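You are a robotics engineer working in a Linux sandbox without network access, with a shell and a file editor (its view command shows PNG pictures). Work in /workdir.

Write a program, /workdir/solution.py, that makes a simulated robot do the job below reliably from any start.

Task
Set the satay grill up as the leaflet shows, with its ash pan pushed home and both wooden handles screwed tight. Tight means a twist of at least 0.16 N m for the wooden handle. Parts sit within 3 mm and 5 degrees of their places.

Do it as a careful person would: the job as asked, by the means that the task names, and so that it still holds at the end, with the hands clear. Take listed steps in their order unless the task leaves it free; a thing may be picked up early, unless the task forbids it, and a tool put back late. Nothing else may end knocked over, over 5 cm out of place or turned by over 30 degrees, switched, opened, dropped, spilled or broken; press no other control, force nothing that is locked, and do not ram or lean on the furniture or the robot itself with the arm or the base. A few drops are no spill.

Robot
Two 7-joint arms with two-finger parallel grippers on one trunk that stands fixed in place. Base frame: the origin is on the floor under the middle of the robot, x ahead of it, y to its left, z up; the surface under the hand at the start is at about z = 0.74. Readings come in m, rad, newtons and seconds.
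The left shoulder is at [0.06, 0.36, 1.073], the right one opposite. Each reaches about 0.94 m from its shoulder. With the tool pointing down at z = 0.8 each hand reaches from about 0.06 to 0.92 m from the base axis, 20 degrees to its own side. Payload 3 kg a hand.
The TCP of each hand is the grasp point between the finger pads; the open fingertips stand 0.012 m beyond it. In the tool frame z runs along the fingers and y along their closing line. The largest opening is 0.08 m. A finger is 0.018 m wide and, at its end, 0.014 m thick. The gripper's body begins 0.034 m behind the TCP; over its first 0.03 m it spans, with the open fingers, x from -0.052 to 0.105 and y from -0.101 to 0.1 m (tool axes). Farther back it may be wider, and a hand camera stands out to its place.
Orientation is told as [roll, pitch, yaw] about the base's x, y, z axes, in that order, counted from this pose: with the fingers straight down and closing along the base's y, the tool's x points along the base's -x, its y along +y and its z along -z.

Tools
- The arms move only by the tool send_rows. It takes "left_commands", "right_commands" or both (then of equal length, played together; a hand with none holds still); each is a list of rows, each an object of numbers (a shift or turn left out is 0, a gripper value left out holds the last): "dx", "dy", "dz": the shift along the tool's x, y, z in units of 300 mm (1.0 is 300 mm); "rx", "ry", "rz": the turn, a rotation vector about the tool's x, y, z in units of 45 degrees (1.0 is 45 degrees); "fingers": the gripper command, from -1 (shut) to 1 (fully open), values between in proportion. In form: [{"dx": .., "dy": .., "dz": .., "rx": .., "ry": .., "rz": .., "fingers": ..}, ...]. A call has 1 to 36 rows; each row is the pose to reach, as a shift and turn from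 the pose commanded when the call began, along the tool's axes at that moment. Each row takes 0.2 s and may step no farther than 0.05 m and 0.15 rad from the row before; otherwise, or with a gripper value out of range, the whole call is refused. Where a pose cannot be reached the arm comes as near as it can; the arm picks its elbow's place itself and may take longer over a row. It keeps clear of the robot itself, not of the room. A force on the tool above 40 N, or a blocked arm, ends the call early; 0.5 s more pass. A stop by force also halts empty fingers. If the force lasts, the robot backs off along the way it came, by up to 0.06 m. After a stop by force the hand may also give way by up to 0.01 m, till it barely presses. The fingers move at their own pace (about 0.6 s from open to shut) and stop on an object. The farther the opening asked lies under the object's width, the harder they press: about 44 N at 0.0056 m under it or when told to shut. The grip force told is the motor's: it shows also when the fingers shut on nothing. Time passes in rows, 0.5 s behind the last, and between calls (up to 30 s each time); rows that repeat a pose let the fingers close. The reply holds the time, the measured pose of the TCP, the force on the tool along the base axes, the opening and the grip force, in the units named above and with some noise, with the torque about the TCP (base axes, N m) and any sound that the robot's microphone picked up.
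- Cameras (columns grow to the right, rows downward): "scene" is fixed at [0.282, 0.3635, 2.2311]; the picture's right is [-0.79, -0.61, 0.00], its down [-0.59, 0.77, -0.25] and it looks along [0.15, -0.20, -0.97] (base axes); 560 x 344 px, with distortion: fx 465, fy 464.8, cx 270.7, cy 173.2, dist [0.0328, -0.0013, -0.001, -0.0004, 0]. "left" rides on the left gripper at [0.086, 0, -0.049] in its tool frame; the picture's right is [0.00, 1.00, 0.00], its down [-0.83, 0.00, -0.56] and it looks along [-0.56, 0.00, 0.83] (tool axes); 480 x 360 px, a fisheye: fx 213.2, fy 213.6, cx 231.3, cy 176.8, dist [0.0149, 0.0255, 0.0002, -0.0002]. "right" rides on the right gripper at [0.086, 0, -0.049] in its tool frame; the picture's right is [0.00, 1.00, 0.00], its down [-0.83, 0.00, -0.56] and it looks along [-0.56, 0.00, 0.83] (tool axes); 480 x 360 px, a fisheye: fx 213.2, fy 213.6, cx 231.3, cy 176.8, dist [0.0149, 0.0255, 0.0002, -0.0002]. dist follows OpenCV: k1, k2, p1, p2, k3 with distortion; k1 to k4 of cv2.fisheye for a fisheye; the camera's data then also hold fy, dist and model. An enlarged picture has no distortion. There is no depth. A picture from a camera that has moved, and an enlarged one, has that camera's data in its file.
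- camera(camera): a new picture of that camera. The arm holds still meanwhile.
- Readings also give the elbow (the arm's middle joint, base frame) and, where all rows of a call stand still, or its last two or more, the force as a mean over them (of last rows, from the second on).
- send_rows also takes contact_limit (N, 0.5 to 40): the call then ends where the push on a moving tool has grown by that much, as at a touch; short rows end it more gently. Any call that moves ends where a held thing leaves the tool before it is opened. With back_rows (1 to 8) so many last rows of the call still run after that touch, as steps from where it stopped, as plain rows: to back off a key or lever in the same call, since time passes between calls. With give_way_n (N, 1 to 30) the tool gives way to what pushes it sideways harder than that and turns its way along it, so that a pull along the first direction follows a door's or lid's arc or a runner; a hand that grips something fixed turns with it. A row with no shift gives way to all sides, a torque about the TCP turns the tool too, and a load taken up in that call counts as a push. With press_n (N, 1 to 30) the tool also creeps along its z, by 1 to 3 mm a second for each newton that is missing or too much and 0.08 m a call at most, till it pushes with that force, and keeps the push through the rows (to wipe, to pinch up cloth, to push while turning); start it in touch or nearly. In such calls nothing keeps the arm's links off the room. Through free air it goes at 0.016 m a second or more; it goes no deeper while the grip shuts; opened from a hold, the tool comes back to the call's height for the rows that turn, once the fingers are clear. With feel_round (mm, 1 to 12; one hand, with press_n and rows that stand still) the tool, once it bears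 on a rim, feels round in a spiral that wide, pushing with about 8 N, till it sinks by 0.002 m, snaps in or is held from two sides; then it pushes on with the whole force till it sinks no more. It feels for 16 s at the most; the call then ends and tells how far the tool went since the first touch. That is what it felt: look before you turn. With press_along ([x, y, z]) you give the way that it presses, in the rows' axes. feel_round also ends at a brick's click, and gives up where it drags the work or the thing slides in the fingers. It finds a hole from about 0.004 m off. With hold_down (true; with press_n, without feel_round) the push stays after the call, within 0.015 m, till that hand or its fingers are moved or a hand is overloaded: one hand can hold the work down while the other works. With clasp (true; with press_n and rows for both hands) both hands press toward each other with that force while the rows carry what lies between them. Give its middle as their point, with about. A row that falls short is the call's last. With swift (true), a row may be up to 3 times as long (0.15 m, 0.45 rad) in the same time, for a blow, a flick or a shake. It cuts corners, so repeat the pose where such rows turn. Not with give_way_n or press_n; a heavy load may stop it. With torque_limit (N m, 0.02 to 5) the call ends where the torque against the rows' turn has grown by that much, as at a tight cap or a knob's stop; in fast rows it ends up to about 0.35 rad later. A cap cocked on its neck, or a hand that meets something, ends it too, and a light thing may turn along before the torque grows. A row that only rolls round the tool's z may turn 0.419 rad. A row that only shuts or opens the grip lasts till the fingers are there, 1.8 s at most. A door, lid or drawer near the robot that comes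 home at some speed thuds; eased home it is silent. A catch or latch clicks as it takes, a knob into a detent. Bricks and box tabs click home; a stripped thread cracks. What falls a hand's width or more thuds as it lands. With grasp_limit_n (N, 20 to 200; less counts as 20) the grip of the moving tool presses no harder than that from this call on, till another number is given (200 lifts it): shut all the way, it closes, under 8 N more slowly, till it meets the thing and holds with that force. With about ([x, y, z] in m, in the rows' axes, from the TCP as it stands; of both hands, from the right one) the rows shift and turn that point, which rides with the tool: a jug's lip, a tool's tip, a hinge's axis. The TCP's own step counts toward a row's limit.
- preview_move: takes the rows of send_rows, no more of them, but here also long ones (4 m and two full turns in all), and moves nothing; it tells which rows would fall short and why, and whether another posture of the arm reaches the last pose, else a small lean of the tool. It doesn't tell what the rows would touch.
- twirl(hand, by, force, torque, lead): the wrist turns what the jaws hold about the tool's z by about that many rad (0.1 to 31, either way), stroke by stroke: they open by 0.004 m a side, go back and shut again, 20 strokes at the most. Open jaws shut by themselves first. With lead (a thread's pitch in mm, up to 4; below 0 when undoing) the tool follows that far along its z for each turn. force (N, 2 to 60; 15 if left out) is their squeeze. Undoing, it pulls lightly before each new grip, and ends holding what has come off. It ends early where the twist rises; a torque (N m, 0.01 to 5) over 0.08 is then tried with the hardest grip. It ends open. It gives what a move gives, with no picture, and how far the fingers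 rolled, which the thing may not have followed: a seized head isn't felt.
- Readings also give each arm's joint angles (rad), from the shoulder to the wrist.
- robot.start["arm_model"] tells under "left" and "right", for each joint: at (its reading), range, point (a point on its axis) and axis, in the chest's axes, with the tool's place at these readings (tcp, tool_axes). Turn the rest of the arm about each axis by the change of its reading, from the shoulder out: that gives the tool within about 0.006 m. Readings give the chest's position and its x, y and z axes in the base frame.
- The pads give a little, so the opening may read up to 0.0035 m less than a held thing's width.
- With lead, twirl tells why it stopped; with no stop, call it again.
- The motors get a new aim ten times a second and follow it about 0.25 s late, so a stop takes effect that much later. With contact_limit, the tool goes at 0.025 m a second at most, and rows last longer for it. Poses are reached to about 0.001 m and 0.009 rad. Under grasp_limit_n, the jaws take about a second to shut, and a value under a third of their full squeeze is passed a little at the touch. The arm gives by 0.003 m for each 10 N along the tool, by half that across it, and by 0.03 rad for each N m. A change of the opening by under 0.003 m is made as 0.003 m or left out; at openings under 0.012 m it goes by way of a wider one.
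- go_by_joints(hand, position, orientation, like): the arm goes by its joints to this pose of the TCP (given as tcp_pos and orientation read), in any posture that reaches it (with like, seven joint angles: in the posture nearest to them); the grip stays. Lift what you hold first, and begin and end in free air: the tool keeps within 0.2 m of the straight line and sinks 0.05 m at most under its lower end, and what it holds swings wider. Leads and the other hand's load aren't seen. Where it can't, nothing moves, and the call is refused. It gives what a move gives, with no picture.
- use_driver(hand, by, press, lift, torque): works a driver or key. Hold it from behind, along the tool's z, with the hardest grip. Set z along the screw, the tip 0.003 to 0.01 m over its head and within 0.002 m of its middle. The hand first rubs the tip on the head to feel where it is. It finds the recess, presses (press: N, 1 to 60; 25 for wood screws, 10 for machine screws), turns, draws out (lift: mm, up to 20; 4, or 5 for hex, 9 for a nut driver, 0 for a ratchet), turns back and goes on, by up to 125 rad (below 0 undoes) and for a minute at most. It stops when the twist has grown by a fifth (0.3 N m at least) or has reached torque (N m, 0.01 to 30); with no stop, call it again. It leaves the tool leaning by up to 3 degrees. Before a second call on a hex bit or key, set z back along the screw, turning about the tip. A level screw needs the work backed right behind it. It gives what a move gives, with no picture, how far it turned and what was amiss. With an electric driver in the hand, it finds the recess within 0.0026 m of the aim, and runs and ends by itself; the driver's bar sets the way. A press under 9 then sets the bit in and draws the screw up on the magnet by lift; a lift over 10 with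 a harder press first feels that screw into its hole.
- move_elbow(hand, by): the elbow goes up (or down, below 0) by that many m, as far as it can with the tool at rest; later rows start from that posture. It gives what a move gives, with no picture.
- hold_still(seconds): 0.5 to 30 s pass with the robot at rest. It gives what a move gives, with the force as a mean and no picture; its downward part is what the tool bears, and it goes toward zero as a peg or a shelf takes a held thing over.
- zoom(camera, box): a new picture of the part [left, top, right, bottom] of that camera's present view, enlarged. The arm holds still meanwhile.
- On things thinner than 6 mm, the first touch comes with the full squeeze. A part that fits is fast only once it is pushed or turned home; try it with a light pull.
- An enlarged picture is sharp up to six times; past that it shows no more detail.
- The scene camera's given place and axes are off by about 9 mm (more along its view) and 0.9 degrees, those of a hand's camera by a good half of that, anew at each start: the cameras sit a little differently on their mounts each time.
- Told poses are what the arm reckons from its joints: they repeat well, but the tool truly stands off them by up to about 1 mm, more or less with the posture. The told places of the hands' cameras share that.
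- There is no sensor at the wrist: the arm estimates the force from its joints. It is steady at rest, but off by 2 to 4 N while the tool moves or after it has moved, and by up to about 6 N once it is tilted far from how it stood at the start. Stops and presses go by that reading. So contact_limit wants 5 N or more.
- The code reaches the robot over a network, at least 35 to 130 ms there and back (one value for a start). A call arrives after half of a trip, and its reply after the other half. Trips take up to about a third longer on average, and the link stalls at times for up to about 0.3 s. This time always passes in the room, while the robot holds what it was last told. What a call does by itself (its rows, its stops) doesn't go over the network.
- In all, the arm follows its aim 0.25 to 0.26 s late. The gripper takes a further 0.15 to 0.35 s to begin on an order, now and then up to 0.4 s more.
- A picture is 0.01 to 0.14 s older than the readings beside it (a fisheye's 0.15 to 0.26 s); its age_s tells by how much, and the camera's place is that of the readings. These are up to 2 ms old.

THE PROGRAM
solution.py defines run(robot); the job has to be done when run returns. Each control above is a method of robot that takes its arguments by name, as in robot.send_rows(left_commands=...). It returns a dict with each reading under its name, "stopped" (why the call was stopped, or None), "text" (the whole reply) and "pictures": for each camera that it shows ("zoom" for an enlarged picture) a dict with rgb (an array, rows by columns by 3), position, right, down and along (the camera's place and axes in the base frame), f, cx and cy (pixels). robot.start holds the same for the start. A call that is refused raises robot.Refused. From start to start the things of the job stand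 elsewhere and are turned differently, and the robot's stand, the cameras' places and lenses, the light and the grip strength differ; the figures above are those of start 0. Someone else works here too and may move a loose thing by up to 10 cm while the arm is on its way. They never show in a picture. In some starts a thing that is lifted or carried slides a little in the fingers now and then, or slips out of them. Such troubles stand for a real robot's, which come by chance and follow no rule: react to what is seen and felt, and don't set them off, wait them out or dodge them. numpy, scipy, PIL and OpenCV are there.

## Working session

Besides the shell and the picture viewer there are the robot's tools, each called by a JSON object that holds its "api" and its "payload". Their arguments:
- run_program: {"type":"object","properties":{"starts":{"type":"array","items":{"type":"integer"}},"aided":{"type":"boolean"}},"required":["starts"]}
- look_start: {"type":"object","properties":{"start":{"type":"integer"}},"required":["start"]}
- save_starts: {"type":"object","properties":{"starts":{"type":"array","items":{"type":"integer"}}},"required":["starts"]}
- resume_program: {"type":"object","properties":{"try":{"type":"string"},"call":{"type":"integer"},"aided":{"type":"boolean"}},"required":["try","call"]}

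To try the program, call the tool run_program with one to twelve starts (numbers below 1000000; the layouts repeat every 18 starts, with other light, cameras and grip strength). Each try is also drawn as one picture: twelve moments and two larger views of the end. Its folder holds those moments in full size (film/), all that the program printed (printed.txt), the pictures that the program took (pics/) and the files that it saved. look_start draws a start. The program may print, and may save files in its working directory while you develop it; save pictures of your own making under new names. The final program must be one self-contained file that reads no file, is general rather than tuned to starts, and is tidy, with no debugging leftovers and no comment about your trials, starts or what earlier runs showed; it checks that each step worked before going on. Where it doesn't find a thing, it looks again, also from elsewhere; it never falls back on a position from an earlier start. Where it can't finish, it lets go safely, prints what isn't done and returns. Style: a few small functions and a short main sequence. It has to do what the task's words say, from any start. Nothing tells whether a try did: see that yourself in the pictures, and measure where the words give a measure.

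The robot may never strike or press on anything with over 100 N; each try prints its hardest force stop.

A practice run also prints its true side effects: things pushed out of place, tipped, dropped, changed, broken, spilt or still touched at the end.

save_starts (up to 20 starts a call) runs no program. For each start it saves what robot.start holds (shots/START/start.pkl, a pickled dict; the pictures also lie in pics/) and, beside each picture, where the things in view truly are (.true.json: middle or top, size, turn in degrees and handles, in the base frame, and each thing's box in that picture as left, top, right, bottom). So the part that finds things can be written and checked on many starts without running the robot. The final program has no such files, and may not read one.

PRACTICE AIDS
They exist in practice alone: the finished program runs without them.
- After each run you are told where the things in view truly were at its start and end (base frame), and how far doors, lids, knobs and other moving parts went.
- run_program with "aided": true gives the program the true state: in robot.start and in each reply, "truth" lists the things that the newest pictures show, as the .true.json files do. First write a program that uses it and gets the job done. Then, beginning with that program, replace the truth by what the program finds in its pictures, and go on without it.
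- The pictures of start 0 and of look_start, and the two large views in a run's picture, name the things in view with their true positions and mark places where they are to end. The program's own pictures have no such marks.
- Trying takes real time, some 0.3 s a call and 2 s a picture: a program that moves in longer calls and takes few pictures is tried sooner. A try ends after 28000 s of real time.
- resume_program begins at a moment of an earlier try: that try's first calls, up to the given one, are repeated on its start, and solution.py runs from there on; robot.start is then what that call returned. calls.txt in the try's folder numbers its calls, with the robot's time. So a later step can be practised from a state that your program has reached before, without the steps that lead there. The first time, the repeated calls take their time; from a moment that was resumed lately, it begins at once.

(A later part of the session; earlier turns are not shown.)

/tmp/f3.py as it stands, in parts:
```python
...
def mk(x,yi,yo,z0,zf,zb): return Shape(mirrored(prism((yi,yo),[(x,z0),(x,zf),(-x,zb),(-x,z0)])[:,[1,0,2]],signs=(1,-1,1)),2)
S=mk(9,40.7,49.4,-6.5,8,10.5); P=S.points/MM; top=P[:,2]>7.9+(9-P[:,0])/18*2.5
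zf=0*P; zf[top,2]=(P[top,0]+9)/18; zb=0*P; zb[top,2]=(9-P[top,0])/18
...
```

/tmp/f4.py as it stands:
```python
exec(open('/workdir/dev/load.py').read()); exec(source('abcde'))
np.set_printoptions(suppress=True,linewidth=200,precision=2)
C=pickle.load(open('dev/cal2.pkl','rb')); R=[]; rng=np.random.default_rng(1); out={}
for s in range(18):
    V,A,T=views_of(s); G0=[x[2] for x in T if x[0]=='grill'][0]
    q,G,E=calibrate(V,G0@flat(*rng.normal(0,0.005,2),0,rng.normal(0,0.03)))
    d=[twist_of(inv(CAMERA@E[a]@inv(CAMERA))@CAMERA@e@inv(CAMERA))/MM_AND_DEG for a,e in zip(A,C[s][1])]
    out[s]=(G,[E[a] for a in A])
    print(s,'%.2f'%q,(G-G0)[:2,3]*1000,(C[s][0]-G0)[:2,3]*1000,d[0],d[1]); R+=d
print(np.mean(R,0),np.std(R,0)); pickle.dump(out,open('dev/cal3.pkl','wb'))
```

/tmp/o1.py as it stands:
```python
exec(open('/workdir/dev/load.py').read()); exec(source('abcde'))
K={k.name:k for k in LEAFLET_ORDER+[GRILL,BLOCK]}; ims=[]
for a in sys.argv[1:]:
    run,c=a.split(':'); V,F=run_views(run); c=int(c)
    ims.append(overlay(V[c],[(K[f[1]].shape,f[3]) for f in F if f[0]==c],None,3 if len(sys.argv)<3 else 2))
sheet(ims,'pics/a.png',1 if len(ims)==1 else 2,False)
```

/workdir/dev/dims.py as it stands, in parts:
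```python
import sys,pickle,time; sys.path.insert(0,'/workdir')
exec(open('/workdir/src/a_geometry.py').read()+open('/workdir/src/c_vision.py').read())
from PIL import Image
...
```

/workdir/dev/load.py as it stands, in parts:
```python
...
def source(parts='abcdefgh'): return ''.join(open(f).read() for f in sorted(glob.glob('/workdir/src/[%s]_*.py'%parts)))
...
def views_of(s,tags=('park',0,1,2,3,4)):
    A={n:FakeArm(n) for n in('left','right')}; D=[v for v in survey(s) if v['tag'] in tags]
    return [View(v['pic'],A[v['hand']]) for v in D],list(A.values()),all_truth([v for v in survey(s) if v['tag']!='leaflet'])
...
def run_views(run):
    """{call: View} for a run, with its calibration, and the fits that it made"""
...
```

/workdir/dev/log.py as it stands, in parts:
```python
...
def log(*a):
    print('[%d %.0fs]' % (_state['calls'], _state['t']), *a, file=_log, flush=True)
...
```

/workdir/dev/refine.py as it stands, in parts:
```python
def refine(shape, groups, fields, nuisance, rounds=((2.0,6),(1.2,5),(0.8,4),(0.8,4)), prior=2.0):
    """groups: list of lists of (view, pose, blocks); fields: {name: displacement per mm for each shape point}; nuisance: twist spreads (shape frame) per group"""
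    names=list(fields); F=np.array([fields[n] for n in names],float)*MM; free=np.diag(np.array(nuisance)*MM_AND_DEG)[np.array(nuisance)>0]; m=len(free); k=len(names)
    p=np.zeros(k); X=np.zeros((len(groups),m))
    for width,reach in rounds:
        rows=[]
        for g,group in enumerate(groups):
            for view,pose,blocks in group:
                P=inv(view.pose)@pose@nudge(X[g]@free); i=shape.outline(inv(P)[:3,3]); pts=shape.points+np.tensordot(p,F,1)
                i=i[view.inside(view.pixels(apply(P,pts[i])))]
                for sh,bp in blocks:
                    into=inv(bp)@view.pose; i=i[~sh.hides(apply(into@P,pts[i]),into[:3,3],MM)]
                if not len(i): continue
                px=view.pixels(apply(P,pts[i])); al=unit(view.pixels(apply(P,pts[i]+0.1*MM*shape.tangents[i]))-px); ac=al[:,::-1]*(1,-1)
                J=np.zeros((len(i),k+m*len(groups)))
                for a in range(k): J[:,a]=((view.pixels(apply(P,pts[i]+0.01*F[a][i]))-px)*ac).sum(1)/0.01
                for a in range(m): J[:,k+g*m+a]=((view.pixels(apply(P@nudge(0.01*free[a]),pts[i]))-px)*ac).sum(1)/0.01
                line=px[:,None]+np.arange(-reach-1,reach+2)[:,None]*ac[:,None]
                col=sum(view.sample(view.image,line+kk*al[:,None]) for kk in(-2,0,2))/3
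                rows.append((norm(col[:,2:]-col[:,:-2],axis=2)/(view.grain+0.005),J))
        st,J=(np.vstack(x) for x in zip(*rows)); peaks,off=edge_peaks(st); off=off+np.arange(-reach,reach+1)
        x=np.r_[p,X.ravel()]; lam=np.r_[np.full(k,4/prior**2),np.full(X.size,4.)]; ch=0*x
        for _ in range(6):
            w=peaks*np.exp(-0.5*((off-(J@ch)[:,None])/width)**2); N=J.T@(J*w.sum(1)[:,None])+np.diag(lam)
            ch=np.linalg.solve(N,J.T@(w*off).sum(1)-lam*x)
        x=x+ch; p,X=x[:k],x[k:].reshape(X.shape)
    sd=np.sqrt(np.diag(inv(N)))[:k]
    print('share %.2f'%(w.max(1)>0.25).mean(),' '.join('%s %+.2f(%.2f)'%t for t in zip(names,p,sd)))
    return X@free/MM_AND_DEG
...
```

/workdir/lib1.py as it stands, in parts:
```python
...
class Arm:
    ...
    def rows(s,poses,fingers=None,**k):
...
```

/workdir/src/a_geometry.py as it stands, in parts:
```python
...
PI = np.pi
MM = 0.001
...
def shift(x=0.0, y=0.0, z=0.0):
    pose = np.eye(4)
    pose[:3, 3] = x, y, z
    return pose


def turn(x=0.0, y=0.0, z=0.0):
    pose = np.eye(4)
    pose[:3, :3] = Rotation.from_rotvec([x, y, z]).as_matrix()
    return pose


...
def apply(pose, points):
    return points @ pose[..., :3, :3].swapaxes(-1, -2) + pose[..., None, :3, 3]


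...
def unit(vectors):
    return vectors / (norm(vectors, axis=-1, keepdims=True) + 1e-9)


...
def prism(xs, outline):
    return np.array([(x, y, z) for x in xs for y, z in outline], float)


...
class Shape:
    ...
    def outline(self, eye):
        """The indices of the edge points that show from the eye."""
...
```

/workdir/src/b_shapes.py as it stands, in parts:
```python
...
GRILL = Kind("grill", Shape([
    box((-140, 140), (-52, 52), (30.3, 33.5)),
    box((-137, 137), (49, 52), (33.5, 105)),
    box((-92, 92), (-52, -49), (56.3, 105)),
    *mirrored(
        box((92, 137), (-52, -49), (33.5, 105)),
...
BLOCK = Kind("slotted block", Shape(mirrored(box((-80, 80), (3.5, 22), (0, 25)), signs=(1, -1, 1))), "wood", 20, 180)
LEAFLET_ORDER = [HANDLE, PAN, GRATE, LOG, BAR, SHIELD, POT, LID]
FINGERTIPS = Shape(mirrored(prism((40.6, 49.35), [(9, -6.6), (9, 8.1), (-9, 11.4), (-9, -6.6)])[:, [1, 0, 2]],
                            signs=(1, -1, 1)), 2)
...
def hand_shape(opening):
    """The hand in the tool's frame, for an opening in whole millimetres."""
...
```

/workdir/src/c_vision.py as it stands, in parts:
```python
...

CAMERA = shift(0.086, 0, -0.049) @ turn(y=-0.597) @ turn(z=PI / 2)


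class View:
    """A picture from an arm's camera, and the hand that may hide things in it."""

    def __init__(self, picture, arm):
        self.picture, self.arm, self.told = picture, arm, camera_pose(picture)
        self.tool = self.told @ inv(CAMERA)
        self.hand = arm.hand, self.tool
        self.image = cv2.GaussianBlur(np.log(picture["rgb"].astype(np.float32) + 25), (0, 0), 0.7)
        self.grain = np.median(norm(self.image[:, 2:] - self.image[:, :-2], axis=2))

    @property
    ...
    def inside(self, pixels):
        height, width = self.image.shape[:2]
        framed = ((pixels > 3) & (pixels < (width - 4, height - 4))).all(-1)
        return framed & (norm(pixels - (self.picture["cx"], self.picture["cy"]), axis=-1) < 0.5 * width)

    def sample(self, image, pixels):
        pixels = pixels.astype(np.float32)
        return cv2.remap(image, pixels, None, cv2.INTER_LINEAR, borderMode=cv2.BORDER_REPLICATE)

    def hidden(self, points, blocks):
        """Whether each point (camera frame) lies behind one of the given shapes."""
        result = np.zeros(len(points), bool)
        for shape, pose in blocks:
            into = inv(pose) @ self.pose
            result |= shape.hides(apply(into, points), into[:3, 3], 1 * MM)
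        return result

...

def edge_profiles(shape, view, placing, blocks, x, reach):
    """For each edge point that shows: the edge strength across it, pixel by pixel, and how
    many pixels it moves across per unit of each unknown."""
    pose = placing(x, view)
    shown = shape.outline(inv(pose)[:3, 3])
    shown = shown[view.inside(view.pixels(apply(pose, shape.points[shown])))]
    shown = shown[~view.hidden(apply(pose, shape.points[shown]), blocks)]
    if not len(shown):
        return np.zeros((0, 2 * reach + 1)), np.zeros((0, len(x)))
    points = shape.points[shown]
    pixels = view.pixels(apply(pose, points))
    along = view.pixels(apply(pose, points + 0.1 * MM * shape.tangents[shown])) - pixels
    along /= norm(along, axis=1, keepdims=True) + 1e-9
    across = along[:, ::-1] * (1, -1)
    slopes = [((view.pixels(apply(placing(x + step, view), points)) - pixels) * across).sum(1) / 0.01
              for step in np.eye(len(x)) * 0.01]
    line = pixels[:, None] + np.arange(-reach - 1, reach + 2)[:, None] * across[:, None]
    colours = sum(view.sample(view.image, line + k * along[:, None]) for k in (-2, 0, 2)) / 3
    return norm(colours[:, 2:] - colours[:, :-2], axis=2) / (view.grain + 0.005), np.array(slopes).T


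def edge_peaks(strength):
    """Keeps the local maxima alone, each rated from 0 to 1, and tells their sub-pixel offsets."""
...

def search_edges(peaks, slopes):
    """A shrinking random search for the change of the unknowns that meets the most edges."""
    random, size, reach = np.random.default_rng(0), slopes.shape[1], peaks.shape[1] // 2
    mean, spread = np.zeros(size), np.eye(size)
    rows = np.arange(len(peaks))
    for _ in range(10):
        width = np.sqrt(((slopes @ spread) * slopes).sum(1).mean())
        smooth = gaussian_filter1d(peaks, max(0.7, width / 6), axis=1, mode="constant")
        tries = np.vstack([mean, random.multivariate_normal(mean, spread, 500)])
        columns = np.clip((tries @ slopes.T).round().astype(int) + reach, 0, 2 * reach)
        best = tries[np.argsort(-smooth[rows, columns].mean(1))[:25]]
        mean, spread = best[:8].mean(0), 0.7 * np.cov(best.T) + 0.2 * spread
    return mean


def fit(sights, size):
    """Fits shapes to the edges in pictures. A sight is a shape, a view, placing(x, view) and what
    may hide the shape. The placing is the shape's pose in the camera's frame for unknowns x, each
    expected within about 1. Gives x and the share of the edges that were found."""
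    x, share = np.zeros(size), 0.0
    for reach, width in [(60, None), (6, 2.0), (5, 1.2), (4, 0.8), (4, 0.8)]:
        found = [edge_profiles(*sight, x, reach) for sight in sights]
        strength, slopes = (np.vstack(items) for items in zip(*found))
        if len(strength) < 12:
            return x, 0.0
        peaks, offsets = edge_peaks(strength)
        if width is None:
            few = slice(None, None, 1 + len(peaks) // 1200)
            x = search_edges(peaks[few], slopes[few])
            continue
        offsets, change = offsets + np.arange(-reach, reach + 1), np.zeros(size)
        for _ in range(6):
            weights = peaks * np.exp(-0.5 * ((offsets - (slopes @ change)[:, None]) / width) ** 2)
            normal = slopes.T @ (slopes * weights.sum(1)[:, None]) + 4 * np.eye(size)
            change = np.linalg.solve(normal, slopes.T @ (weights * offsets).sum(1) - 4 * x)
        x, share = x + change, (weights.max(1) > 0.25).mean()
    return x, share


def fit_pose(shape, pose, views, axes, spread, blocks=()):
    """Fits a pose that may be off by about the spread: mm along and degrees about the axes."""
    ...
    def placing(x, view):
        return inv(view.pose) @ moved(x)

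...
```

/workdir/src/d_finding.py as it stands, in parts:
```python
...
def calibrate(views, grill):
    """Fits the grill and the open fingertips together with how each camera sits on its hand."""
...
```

View /workdir/pics/a.png

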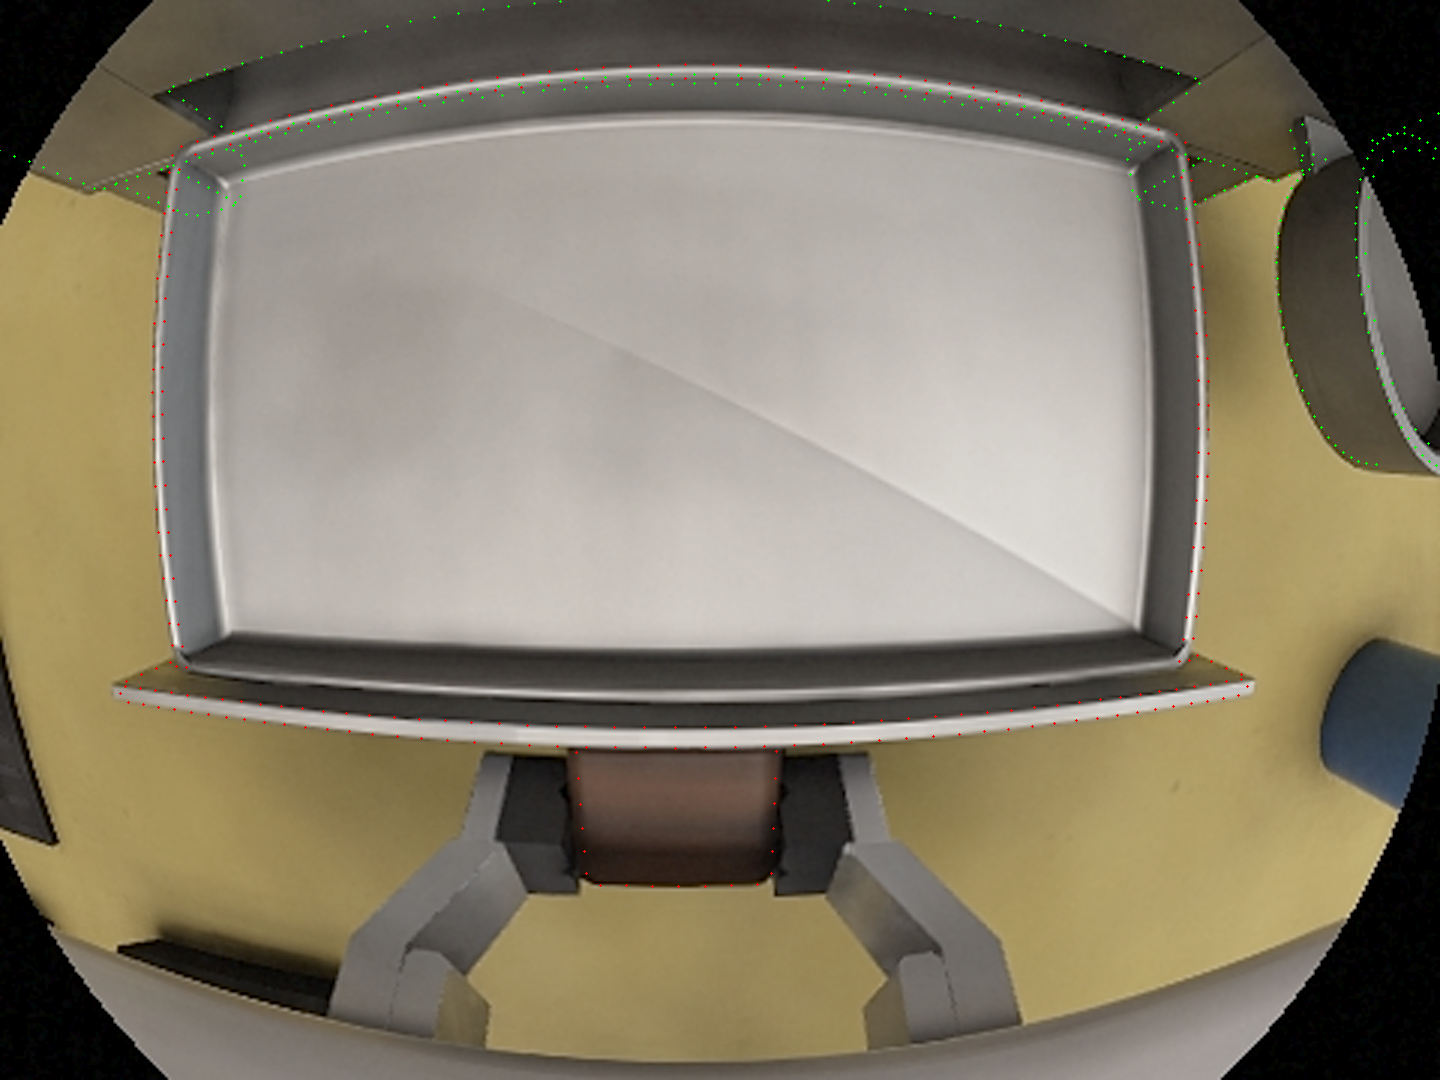

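```bash
cd /workdir && cat > /tmp/e1.py <<'EOF'
exec(open('/workdir/dev/load.py').read()); exec(source('abcde')); exec(open('dev/refine.py').read())
np.set_printoptions(suppress=True,linewidth=200,precision=2)
K={k.name:k for k in LEAFLET_ORDER+[GRILL,BLOCK]}
def setimg(v,g):
    rgb=v.picture['rgb'].astype(np.float32)
    if g==0: v.image=cv2.GaussianBlur(np.log(rgb+25),(0,0),0.7)
    else:
        r=(rgb+25)**g; v.image=cv2.GaussianBlur(r,(0,0),0.7)/cv2.GaussianBlur(r.mean(2),(0,0),8)[...,None]/g
    v.grain=np.median(norm(v.image[:,2:]-v.image[:,:-2],axis=2))
V,F=run_views('015_start12')
for name,calls in [('skewer bar',(266,268,270,318,320,323)),('charcoal log',(226,228,244,246,249)),('wooden handle',[f[0] for f in F if f[1]=='wooden handle' and f[5][0]==3])]:
  for g in (0,1,2.2):
    out=[]
    for c in calls:
        f=[f for f in F if f[0]==c and f[1]==name][0]; v=V[c]; setimg(v,g); v.hand=(hand_shape({'skewer bar':10,'charcoal log':38,'wooden handle':32}[name]),v.tool)
        p,q=fit_pose(K[name].shape,f[2],[v],f[4],f[5]); h=inv(v.tool)@p
        out.append('%s %.2f'%(apply(h,K[name].shape.middle)[0]*1000,q))
    print(name,g,' '.join(out))
EOF
python /tmp/e1.py; python /tmp/o1.py 015_start12:266 015_start12:268 015_start12:228 015_start12:205
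```

```text
skewer bar 0 [-0.06  0.17  9.6 ] 0.83 [-0.33  0.15  6.66] 0.99 [-0.2   0.26  5.36] 1.00 [-0.44  0.08 10.16] 0.83 [-0.17  0.13  7.44] 1.00 [-0.3   0.25  6.13] 1.00
skewer bar 1 [0.06 0.19 9.66] 0.92 [-0.27  0.11  8.09] 0.98 [-0.25  0.21  6.74] 0.99 [-0.38  0.11 10.22] 0.88 [-0.24  0.11  8.67] 0.99 [-0.35  0.22  7.42] 0.99
skewer bar 2.2 [-0.18  0.2   9.47] 0.91 [-0.7  -0.07 10.38] 1.00 [-0.58  0.03  9.3 ] 1.00 [-0.43  0.09 10.49] 0.90 [-0.81 -0.07 11.12] 1.00 [-0.72  0.02 10.12] 1.00
charcoal log 0 [-0.64  0.09  3.11] 0.75 [-0.21  0.02  2.29] 0.47 [0.37 0.05 2.72] 0.70 [0.79 0.04 2.39] 0.57 [0.73 0.01 2.34] 0.53
charcoal log 1 [-0.55  0.08  3.01] 0.71 [-0.22  0.01  2.38] 0.34 [0.47 0.04 2.58] 0.68 [0.8  0.03 2.29] 0.48 [ 0.76 -0.01  2.22] 0.42
charcoal log 2.2 [-0.4   0.08  2.88] 0.71 [-0.22  0.01  2.44] 0.34 [0.66 0.03 2.3 ] 0.65 [0.85 0.03 2.17] 0.48 [2.19 0.01 2.1 ] 0.45
wooden handle 0 [-5.72 -0.02  5.04] 0.89 [-5.07  0.14  4.66] 0.97 [-1.35 -0.07 10.38] 0.87 [-1.36  0.18 10.5 ] 0.94 [-4.97  0.1   5.13] 0.68 [-4.24  0.06  4.45] 0.98 [ 0.28  0.04 11.94] 0.81 [ 0.37  0.21 11.89] 0.69 [ 0.3   0.1  11.99] 0.72
wooden handle 1 [-5.51  0.01  4.91] 0.91 [-4.99  0.15  4.62] 0.98 [-1.16 -0.06 10.28] 0.87 [-1.11  0.19 10.34] 0.92 [-4.62  0.09  5.17] 0.75 [-4.16  0.06  4.43] 0.99 [ 0.45  0.03 11.8 ] 0.79 [ 0.56  0.17 11.76] 0.61 [ 0.49  0.07 11.84] 0.67
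wooden handle 2.2 [-5.47 -0.01  4.85] 0.82 [-5.    0.17  4.6 ] 0.99 [-0.88 -0.06 10.1 ] 0.87 [-0.79  0.21 10.13] 0.85 [-4.95  0.09  4.68] 0.67 [-4.08  0.07  4.44] 0.98 [ 0.78  0.03 11.55] 0.78 [ 0.84  0.14 11.56] 0.61 [ 0.73  0.03 11.66] 0.65
```

View /workdir/pics/a.png

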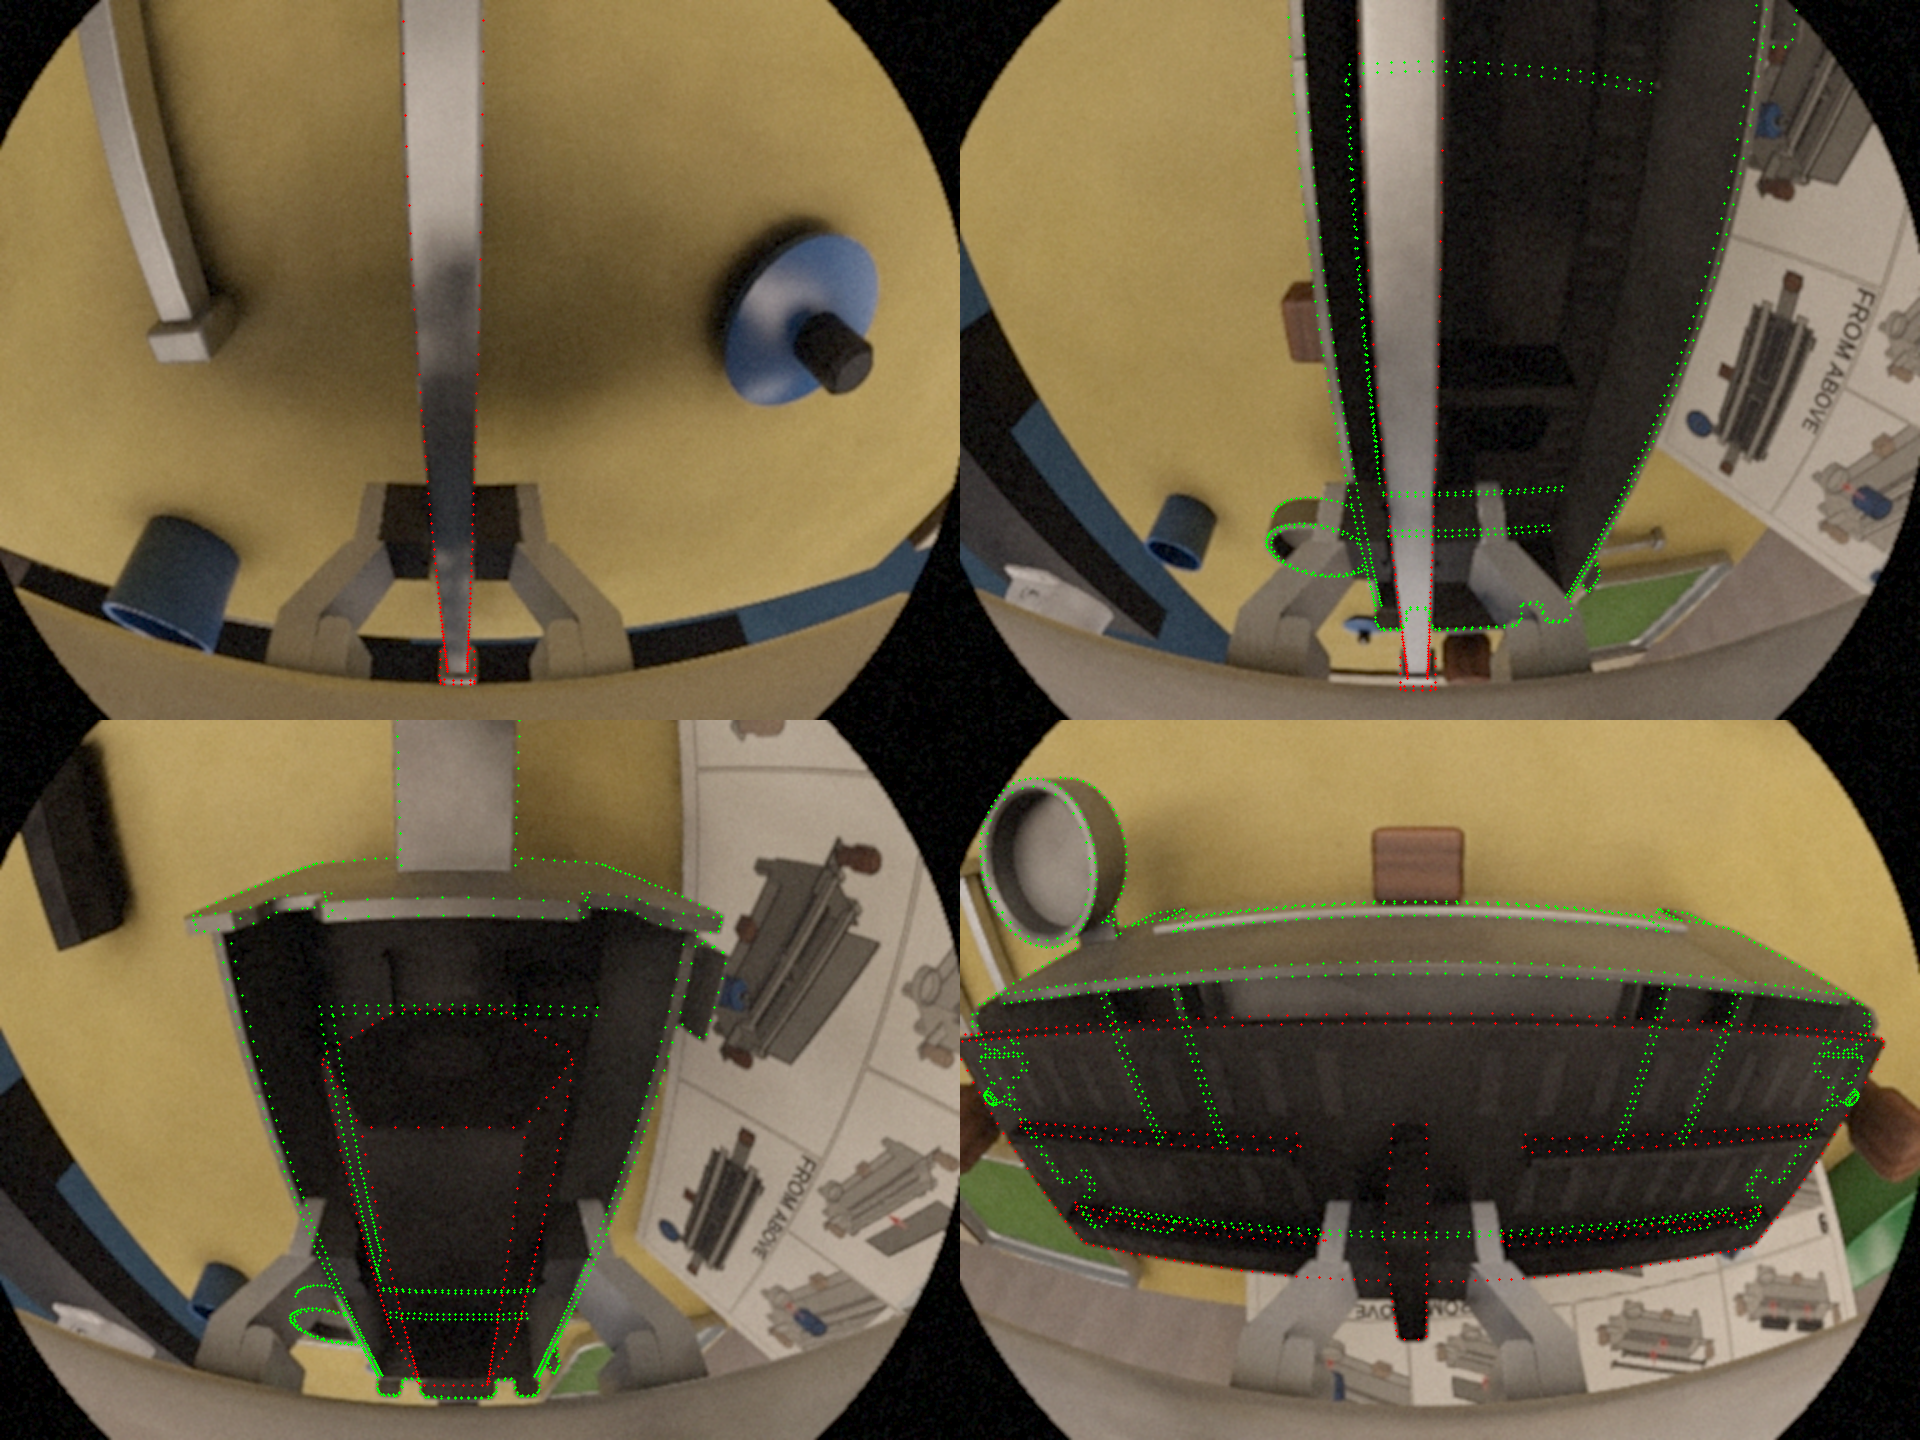

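```bash
cd /workdir && python - <<'EOF'
p='src/c_vision.py'; s=open(p).read()
s=s.replace('''        self.image = cv2.GaussianBlur(np.log(picture["rgb"].astype(np.float32) + 25), (0, 0), 0.7)
        self.grain = np.median(norm(self.image[:, 2:] - self.image[:, :-2], axis=2))
''','''        self.image = cv2.GaussianBlur((picture["rgb"].astype(np.float32) + 25) ** GAMMA, (0, 0), 0.7)
        self.grain = np.median(steps_in(np.log(self.image))) + 0.01
''')
s=s.replace('''turn(z=PI / 2)


class View:''','''turn(z=PI / 2)
GAMMA = 2.2


class View:''')
a=s.index('def edge_profiles'); b=s.index('def search_edges')
s=s[:a]+'''def steps_in(colours):
    return norm(colours[:, 2:] - colours[:, :-2], axis=2)


def edges_across(view, pixels, along, reach):
    """The edges on a line across each pixel: their ratings from 0 to 1 and their exact offsets."""
    line = pixels[:, None] + np.arange(-reach - 1, reach + 2)[:, None] * along[:, None, ::-1] * (1, -1)
    colours = sum(view.sample(view.image, line + k * along[:, None]) for k in (-2, 0, 2))
    step, contrast = steps_in(colours), steps_in(np.log(colours)) / view.grain
    left, right = np.roll(step, 1, 1), np.roll(step, -1, 1)
    peak = (step > left) & (step >= right)
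    peak[:, [0, -1]] = False
    offsets = np.where(peak, (right - left) / (2 * (2 * step - left - right) + 1e-6), 0)
    return peak * contrast ** 2 / (contrast ** 2 + 14), offsets + np.arange(-reach, reach + 1)


def measure(shape, view, placing, blocks, x, reach):
    """For each edge point that shows: the edges across it, and how many pixels it moves
    across per unit of each unknown."""
    pose = placing(x, view)
    shown = shape.outline(inv(pose)[:3, 3])
    shown = shown[view.inside(view.pixels(apply(pose, shape.points[shown])))]
    shown = shown[~view.hidden(apply(pose, shape.points[shown]), blocks)]
    if not len(shown):
        return np.zeros((0, 2 * reach + 1)), np.zeros((0, 2 * reach + 1)), np.zeros((0, len(x)))
    points = shape.points[shown]
    pixels = view.pixels(apply(pose, points))
    along = unit(view.pixels(apply(pose, points + 0.1 * MM * shape.tangents[shown])) - pixels)
    moves = [view.pixels(apply(placing(x + step, view), points)) - pixels for step in np.eye(len(x)) * 0.01]
    return *edges_across(view, pixels, along, reach), (moves * along[:, ::-1] * (1, -1)).sum(-1).T / 0.01


'''+s[b:]
s=s.replace('''        found = [edge_profiles(*sight, x, reach) for sight in sights]
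        strength, slopes = (np.vstack(items) for items in zip(*found))
        if len(strength) < 12:
            return x, 0.0
        peaks, offsets = edge_peaks(strength)
''','''        peaks, offsets, slopes = map(np.vstack, zip(*(measure(*sight, x, reach) for sight in sights)))
        if len(peaks) < 12:
            return x, 0.0
''')
s=s.replace("        offsets, change = offsets + np.arange(-reach, reach + 1), np.zeros(size)\n","        change = np.zeros(size)\n")
open(p,'w').write(s)
p='dev/refine.py'; s=open(p).read()
a=s.index("                line=px"); b=s.index("        x=np.r_[p")
s=s[:a]+'''                rows.append((*edges_across(view,px,al,reach),J))
        peaks,off,J=(np.vstack(x) for x in zip(*rows))
'''+s[b:]
# sparse nuisance: keep per-group blocks only
s=s.replace("J=np.zeros((len(i),k+m*len(groups)))","J=np.zeros((len(i),k+m*len(groups)),np.float32)")
s=s.replace("peaks,off,J=(np.vstack(x) for x in zip(*rows))","peaks,off=(np.vstack(x) for x in list(zip(*rows))[:2]); J=sp.vstack([r[2] for r in rows]).tocsr().astype(float)")
s=s.replace("rows.append((*edges_across(view,px,al,reach),J))","rows.append((*edges_across(view,px,al,reach),sp.csr_matrix(J)))")
s=s.replace("N=J.T@(J*w.sum(1)[:,None])+np.diag(lam)","N=(J.T@J.multiply(w.sum(1)[:,None])).toarray()+np.diag(lam)")
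s="import scipy.sparse as sp\n"+s
open(p,'w').write(s)
EOF
sed -i 's/^S=mk(9,40.7,49.4,-6.5,8,10.5)/S=mk(9,40.7,49.4,-6.5,8,10.5)/; s/cal2/cal3/' /tmp/f3.py; python /tmp/f3.py
cat > /tmp/r1.py <<'EOF'
exec(open('/workdir/dev/load.py').read()); exec(source('abcde')); exec(open('dev/refine.py').read())
np.set_printoptions(suppress=True,linewidth=200,precision=2)
K={k.name:k for k in LEAFLET_ORDER+[GRILL,BLOCK]}
def gather(kind,runs,layouts=(),inhand=None):
    G=[]
    for run in runs:
        V,F=run_views(run)
        for f in F:
            if f[1]==kind.name and len(f[6])==1 and (inhand is None or inhand==(f[5][2]==3)):
                v=V[f[0]]; op=f[8] if len(f)>8 else round(kind.grasps[0].width/2)*2+(10 if f[5][2]!=3 else 0) if kind.grasps else 30
                G.append([(v,f[3],[(hand_shape(op),v.tool)]+[(K[g[1]].shape,g[3]) for g in F if g[0]==f[0] and g is not f])])
    C=pickle.load(open('dev/cal3.pkl','rb'))
    for s in layouts:
        V,A,T=views_of(s)
        for a,e in zip(A,C[s][1]): a.mount_error=e
        if kind is GRILL: G+=[[(v,C[s][0],[v.hand])] for v in V[1::2]]
        else:
            W=pickle.load(open(f'dev/world{s}.pkl','rb'))['things']
            for n,p in W:
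                if n==kind.name: G.append([(v,p,[v.hand]+[(K[m].shape,o) for m,o in W if o is not p]) for v in V if norm(v.pose[:3,3]-p[:3,3])<0.48])
    return G
RUNS=['015_start14','015_start12','015_start9','015_start0']
def grill_fields(S):
    P=S.points/MM; x,y,z=P.T; ring=norm(P[:,:2]-(138,-88),axis=1); R=(ring<31.5); B=~R
    def d(mask,axis,sign=1):
        o=0*P; o[mask,axis]=(sign*np.ones(len(P)))[mask]; return o
    def rad(mask):
        o=0*P; o[mask,:2]=unit(P[mask,:2]-(138,-88)); return o
    near=lambda a,v: abs(a-v)<0.05; sx,sy=np.sign(x),np.sign(y); ax,ay=abs(x),abs(y); clip=(y>57)
    return dict(ringx=d(R,0),ringy=d(R,1),rout=rad(R&(ring>30.5)),rin=rad(R&(ring<30)&(z>70)),rtop=d(R&near(z,72),2),rbot=d(R&near(z,54.2),2),
      x140=d(B&near(ax,140),0,sx),x137=d(B&near(ax,137),0,sx),y52=d(B&near(ay,52),1,sy),y49=d(B&near(ay,49),1,sy),z105=d(near(z,105),2),z117=d(z>112.9,2),
      y24=d((z>105.1)&(ay>20)&(ay<25),1,sy),y36=d((z>105.1)&(ay>35)&(ay<40),1,sy),z30=d(near(z,30.3),2),z33=d(near(z,33.5),2),z56=d(B&near(z,56.3),2),x92=d(near(ax,92),0,sx),
      x212=d(near(ax,212),0,sx),y14=d((ax>140)&near(ay,14),1,sy),z80=d(near(z,80),2),z76=d(near(z,76.5),2),stud=d((ax>190)&(z>80.1),0,sx),studz=d((ax>190)&(z>92),2),
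      z60=d(near(z,60.7),2),z64=d(near(z,64)&~clip,2),x129=d(near(ax,129.5),0,sx),clipy=d(near(y,60.4),1),clipz=d(clip&near(z,106),2),clip108=d(clip&near(ax,108),0,sx),clip130=d(clip&near(ax,130),0,sx),
      leg118=d((z<30)&near(ax,118),0,sx),leg136=d((z<30)&near(ax,136),0,sx),leg37=d((z<30)&near(ay,37),1,sy),leg50=d((z<30)&near(ay,50.7),1,sy),z0=d(near(z,0),2))
if __name__=='__main__':
    G=gather(GRILL,RUNS,range(0,18,2)); print(len(G))
    X=refine(GRILL.shape,G,grill_fields(GRILL.shape),(1,1,0.6,0.1,0.1,0.2)); print(X.mean(0),X.std(0))
EOF
time python /tmp/r1.py
```

```text
share 0.74 x +0.14(0.02) yi -0.23(0.04) yo +0.03(0.05) z0 -0.26(0.09) zf +0.17(0.10) zb +1.21(0.11)
[0.03 0.03 0.01 0.   0.   0.  ] [0.19 0.04 0.09 0.   0.   0.  ]
102
share 0.80 ringx +0.13(0.04) ringy -0.14(0.04) rout -0.09(0.03) rin +0.28(0.04) rtop +0.50(0.06) rbot +0.36(0.08) x140 +0.15(0.04) x137 +0.46(0.04) y52 -0.08(0.02) y49 +0.23(0.02) z105 +0.97(0.04) z117 +1.14(0.05) y24 +0.20(0.05) y36 -0.18(0.05) z30 +1.24(0.09) z33 +0.13(0.11) z56 +0.86(0.07) x92 -0.15(0.05) x212 +1.12(0.07) y14 +0.56(0.03) z80 -0.94(0.08) z76 +1.82(0.11) stud +0.95(0.08) studz +0.76(0.10) z60 +1.37(0.07) z64 -3.60(0.08) x129 +0.46(0.05) clipy +0.11(0.05) clipz +1.10(0.12) clip108 +0.10(0.09) clip130 +0.41(0.10) leg118 +0.95(0.16) leg136 +0.13(0.11) leg37 +0.20(0.13) leg50 +0.38(0.06) z0 +0.34(0.18)
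[-0.12 -0.26  0.07 -0.    0.    0.  ] [0.64 0.49 0.42 0.02 0.03 0.07]
real	0m10.505s
user	0m18.287s
sys	0m0.336s
```

```bash
cd /workdir && python - <<'EOF'
p='src/b_shapes.py'; s=open(p).read()
s=s.replace("prism((40.6, 49.35), [(9, -6.6), (9, 8.1), (-9, 11.4), (-9, -6.6)])","prism((40.5, 49.4), [(9.1, -6.7), (9.1, 8.2), (-9.1, 11.7), (-9.1, -6.7)])")
open(p,'w').write(s)
EOF
python /tmp/f4.py | tail -1; cat > /tmp/r2.py <<'EOF'
__name__='x'; exec(open('/tmp/r1.py').read())
G=gather(GRILL,[],range(18)); F=grill_fields(GRILL.shape)
X=refine(GRILL.shape,G,F,(1,1,0.6,0.1,0.1,0.2)); print(X.mean(0),X.std(0))
G=gather(GRILL,RUNS,range(0,18))
for k in('x212','z117'): F.pop(k)
X=refine(GRILL.shape,G,F,(2,2,2,0.15,0.15,0.2)); print(X.mean(0),X.std(0))
EOF
time python /tmp/r2.py
```

```text
[ 0.19  0.36 -0.09  0.04 -0.04  0.05] [0.54 0.59 0.83 0.08 0.11 0.05]
share 0.84 ringx -0.07(0.05) ringy +0.30(0.04) rout -0.64(0.03) rin +2.09(0.05) rtop -0.53(0.07) rbot +0.06(0.12) x140 -0.41(0.04) x137 +1.81(0.04) y52 -0.60(0.02) y49 +1.98(0.02) z105 -0.57(0.05) z117 -0.52(0.06) y24 +0.41(0.07) y36 -0.61(0.06) z30 +0.46(0.09) z33 +0.98(0.09) z56 -0.57(0.08) x92 -0.46(0.05) x212 +1.12(0.08) y14 +0.80(0.04) z80 -0.69(0.07) z76 +2.04(0.10) stud +0.87(0.06) studz +1.12(0.08) z60 +2.67(0.08) z64 -3.89(0.10) x129 +0.51(0.04) clipy -0.34(0.05) clipz +1.28(0.13) clip108 +0.50(0.08) clip130 -0.13(0.10) leg118 +0.64(0.12) leg136 +0.30(0.11) leg37 +0.36(0.19) leg50 +0.38(0.08) z0 +0.25(0.16)
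[-0.04 -0.1   0.01  0.    0.01  0.  ] [0.65 0.71 0.46 0.03 0.03 0.08]
share 0.83 ringx -0.30(0.04) ringy +0.32(0.04) rout -0.67(0.02) rin +2.10(0.04) rtop +0.22(0.05) rbot +0.20(0.07) x140 -0.64(0.03) x137 +1.82(0.04) y52 -0.67(0.02) y49 +2.11(0.02) z105 -0.02(0.04) y24 +0.28(0.05) y36 -0.56(0.05) z30 +0.98(0.07) z33 +1.40(0.09) z56 +0.14(0.06) x92 -0.14(0.04) y14 +0.69(0.03) z80 -0.17(0.06) z76 +2.42(0.09) stud +0.80(0.06) studz +1.65(0.07) z60 +1.97(0.06) z64 -3.88(0.07) x129 +0.78(0.04) clipy -0.47(0.04) clipz +1.46(0.10) clip108 +0.50(0.07) clip130 -0.19(0.08) leg118 +0.53(0.12) leg136 -0.07(0.09) leg37 +0.15(0.13) leg50 -0.06(0.06) z0 +0.50(0.14)
[-0.24 -0.37  0.24  0.    0.01 -0.  ] [1.18 1.21 1.15 0.06 0.06 0.09]
real	0m29.735s
user	0m52.131s
sys	0m0.770s
```

```bash
cd /workdir && cat >> dev/load.py <<'EOF'
def run_fits(run):
    """views, and fits as dicts with the true centre"""
    import re, numpy as np
    V,F=run_views(run); K={k.name:k for k in LEAFLET_ORDER+[GRILL,BLOCK]}; out=[]
    L=[l for l in open(f'/workdir/runs/{run}/log.txt') if '    fit ' in l]; assert len(L)==len(F)
    for f,l in zip(F,L):
        m=re.search(r'err (\[.*?\]) tilt (\S+)/\S+ yaw (\S+)/',l); k=K[f[1]]
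        out.append(dict(call=f[0],kind=k,init=f[2],pose=f[3],axes=f[4],spread=f[5],who=l.split()[3],n=len(f[6]),more=f[8:],
            true=None if not m else apply(f[3],k.shape.middle)[0]-np.array(eval(m[1]))*MM,tilt=m and float(m[2]),yaw=m and float(m[3])))
    return V,out
EOF
cat > /tmp/r3.py <<'EOF'
__name__='x'; exec(open('/tmp/r1.py').read())
G=gather(GRILL,RUNS); F=grill_fields(GRILL.shape)
for k in('x212','x140'): F.pop(k)
X=refine(GRILL.shape,G,F,(2,2,2,0.15,0.15,0.2)); print(X.mean(0),X.std(0))
E=[]
for run in RUNS:
    V,Fs=run_fits(run); last=None
    for f in Fs:
        if f['kind'] is GRILL and f['n']==1:
            v=V[f['call']]; bl=[(g['kind'].shape,g['pose']) for g in Fs if g['call']==f['call'] and g is not f]; k=[g['kind'].name for g in Fs if g['call']==f['call'] and g is not f]
            v.hand=(hand_shape(30),v.tool); e=[]
            for sp_ in [(2,2,0,0,0,0.5),(2,2,1,0,0,0.5),(2,2,1.5,0.2,0.2,0.5)]:
                p,q=fit_pose(GRILL.shape,f['init'],[v],f['axes'],sp_,bl); e.append(np.r_[(apply(p,GRILL.shape.middle)[0]-f['true'])/MM,q])
            E.append((k[0] if k else '',np.array(e)))
for n in sorted(set(k for k,_ in E)):
    A=np.array([e for k,e in E if k==n]); print(n,len(A)); print(np.c_[A.mean(0),np.sqrt((A**2).mean(0))[:,:3],abs(A).max(0)[:,:3]])
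EOF
time python /tmp/r3.py
```

```text
share 0.76 ringx +0.02(0.05) ringy +0.00(0.05) rout -0.06(0.03) rin +0.00(0.05) rtop +0.50(0.09) rbot +0.37(0.11) x137 +0.10(0.04) y52 -0.09(0.03) y49 +0.19(0.03) z105 +0.57(0.09) z117 +0.94(0.09) y24 +0.19(0.07) y36 -0.18(0.06) z30 +1.00(0.15) z33 -1.65(0.35) z56 +0.60(0.12) x92 +0.19(0.06) y14 +0.00(0.04) z80 -0.06(0.15) z76 +0.47(0.18) stud -0.16(0.19) studz -2.78(0.23) z60 +0.58(0.10) z64 -3.71(0.11) x129 +0.24(0.08) clipy +0.11(0.09) clipz +0.72(0.17) clip108 -0.50(0.13) clip130 +0.50(0.14) leg118 +1.03(0.33) leg136 -0.27(0.18) leg37 +0.12(0.16) leg50 +0.30(0.09) z0 +0.07(0.35)
[-0.86 -0.56  0.88  0.    0.01  0.01] [1.15 0.75 0.69 0.03 0.05 0.09]
ash pan 17
[[-0.27 -2.79  0.    0.76  1.14  2.9   0.    2.3   4.26  0.  ]
 [-1.22 -0.8   1.58  0.9   1.28  1.09  1.69  1.77  2.1   2.74]
 [-1.26 -0.64  1.69  0.9   1.31  0.99  1.8   1.76  2.01  2.91]]
charcoal log 5
[[ 0.78  0.19  0.    0.54  0.84  0.42  0.    1.17  0.89  0.  ]
 [-0.2   0.89  1.57  0.67  0.27  0.99  1.57  0.53  1.27  1.69]
 [-0.19  0.91  1.56  0.66  0.26  1.    1.57  0.52  1.28  1.68]]
fire grate 3
[[-0.8  -0.33  0.    0.63  0.84  0.7   0.    1.15  0.78  0.  ]
 [-1.06  0.57  1.11  0.66  1.08  0.69  1.17  1.3   1.1   1.6 ]
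 [-1.12  0.5   1.16  0.66  1.14  0.63  1.22  1.44  1.04  1.63]]
skewer bar 4
[[ 0.69 -1.58  0.    0.44  1.25  1.6   0.    1.43  1.95  0.  ]
 [-0.54  1.1   1.67  0.53  0.54  1.13  1.68  0.61  1.26  1.88]
 [-0.53  0.97  1.65  0.53  0.54  0.99  1.66  0.62  1.15  1.88]]
wooden handle 19
[[-0.56  0.25 -0.    0.73  0.97  0.87  0.    2.16  2.57  0.  ]
 [-0.63  0.18  1.3   0.77  0.99  0.76  1.43  2.04  1.77  2.37]
 [-0.66  0.31  1.52  0.77  1.    0.83  1.65  2.09  1.82  2.77]]
real	0m16.121s
user	0m30.979s
sys	0m0.144s
```

```bash
cd /workdir && cat >> dev/load.py <<'EOF'
def recalibrate(run,V):
    G=pickle.load(open(sorted(glob.glob(f'/workdir/runs/{run}/state*.pkl'))[0],'rb'))['things'][0][1]
    W=[V[c] for c in V.calls[:12]]
    for v in W: v.hand=(hand_shape(80),v.tool)
    q,G,E=calibrate(W,G)
    for a,e in E.items(): a.mount_error=e
    return G
EOF
cat > /tmp/r4.py <<'EOF'
__name__='x'; exec(open('/tmp/r1.py').read())
E=[]
for run in RUNS+sys.argv[1:]:
    V,Fs=run_fits(run); recalibrate(run,V)
    for f in Fs:
        k=f['kind']
        if f['n']==1 and f['true'] is not None and norm(apply(f['pose'],k.shape.middle)[0]-f['true'])<0.008:
            v=V[f['call']]; bl=[(g['kind'].shape,g['pose']) for g in Fs if g['call']==f['call'] and g is not f]
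            v.hand=(hand_shape(round(k.grasps[0].width/2)*2+(10 if f['who']!='refit_load' else 0) if k.grasps else 30),v.tool)
            ax=shift(*apply(f['pose'],k.shape.middle)[0])
            p,q=fit_pose(k.shape,f['pose'],[v],ax,(2,2,2,0.2,0.2,0.5*(k.period>1)),bl); e=(apply(p,k.shape.middle)[0]-f['true'])/MM
            E.append((k.name+' '+f['who'],np.r_[v.tool[:3,:3].T@e,e,q]))
for n in sorted(set(k for k,_ in E)):
    A=np.array([e for k,e in E if k==n]); print('%-28s %2d'%(n,len(A)),'tool',A.mean(0)[:3],A.std(0)[:3],'base',A.mean(0)[3:],A.std(0)[3:])
EOF
time python /tmp/r4.py
```

```text
ash pan check_seated          3 tool [-1.38  0.7   0.43] [1.02 1.07 0.37] base [-1.08 -0.61 -1.04  0.98] [0.86 1.03 0.72 0.  ]
ash pan refit                18 tool [-1.17  0.75 -0.25] [0.76 0.91 1.03] base [-1.1  -0.68 -0.33  0.96] [0.82 1.03 0.98 0.02]
ash pan refit_load           23 tool [-1.41  0.31 -0.59] [0.63 0.89 0.62] base [-1.52 -0.21 -0.14  0.94] [0.49 0.92 0.74 0.05]
charcoal log check_seated     2 tool [ 0.74 -0.06 -1.28] [0.61 0.21 0.46] base [-0.03  0.74  1.27  0.45] [0.18 0.64 0.45 0.01]
charcoal log refit            4 tool [ 0.35  0.15 -1.  ] [0.12 0.24 0.46] base [0.31 0.29 1.   0.8 ] [0.09 0.19 0.46 0.05]
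charcoal log refit_load       5 tool [ 0.05 -0.07 -1.77] [0.36 0.31 0.4 ] base [-0.14  0.13  1.77  0.6 ] [0.34 0.3  0.4  0.1 ]
fire grate check_seated       1 tool [ 0.37 -0.09 -0.28] [0. 0. 0.] base [-0.38 -0.07  0.28  0.66] [0. 0. 0. 0.]
fire grate refit              6 tool [ 0.24 -0.17 -0.55] [0.46 0.2  0.14] base [0.17 0.24 0.55 0.68] [0.21 0.46 0.15 0.14]
fire grate refit_load         6 tool [-0.05 -0.47 -0.68] [1.14 0.56 0.36] base [0.56 0.39 0.68 0.44] [0.64 0.98 0.36 0.05]
grill refit                  48 tool [ 0.26  0.25 -1.62] [0.81 0.82 0.64] base [-0.87 -0.02  1.47  0.78] [0.64 0.88 0.63 0.13]
skewer bar refit              4 tool [-2.12 -0.28  0.92] [0.8  0.61 1.72] base [-2.12  0.31 -0.92  0.94] [0.81 0.6  1.72 0.02]
skewer bar refit_load         6 tool [-2.45 -0.02 -2.43] [0.38 0.44 0.91] base [-0.76 -1.63  2.43  0.8 ] [1.08 1.4  0.91 0.06]
wooden handle check_seated    8 tool [0.21 0.19 0.14] [0.58 0.55 0.79] base [ 0.03 -0.11 -0.14  0.77] [0.66 0.52 0.79 0.1 ]
wooden handle refit          32 tool [-0.22 -0.15 -0.89] [0.84 0.92 0.52] base [-0.62 -0.28  0.95  0.81] [0.58 0.91 0.4  0.1 ]
wooden handle refit_load     35 tool [ 0.27  0.1  -1.  ] [0.57 0.89 0.8 ] base [-0.56 -0.34  0.69  0.84] [0.83 0.87 0.7  0.09]
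real	0m16.002s
user	0m28.426s
sys	0m0.219s
```

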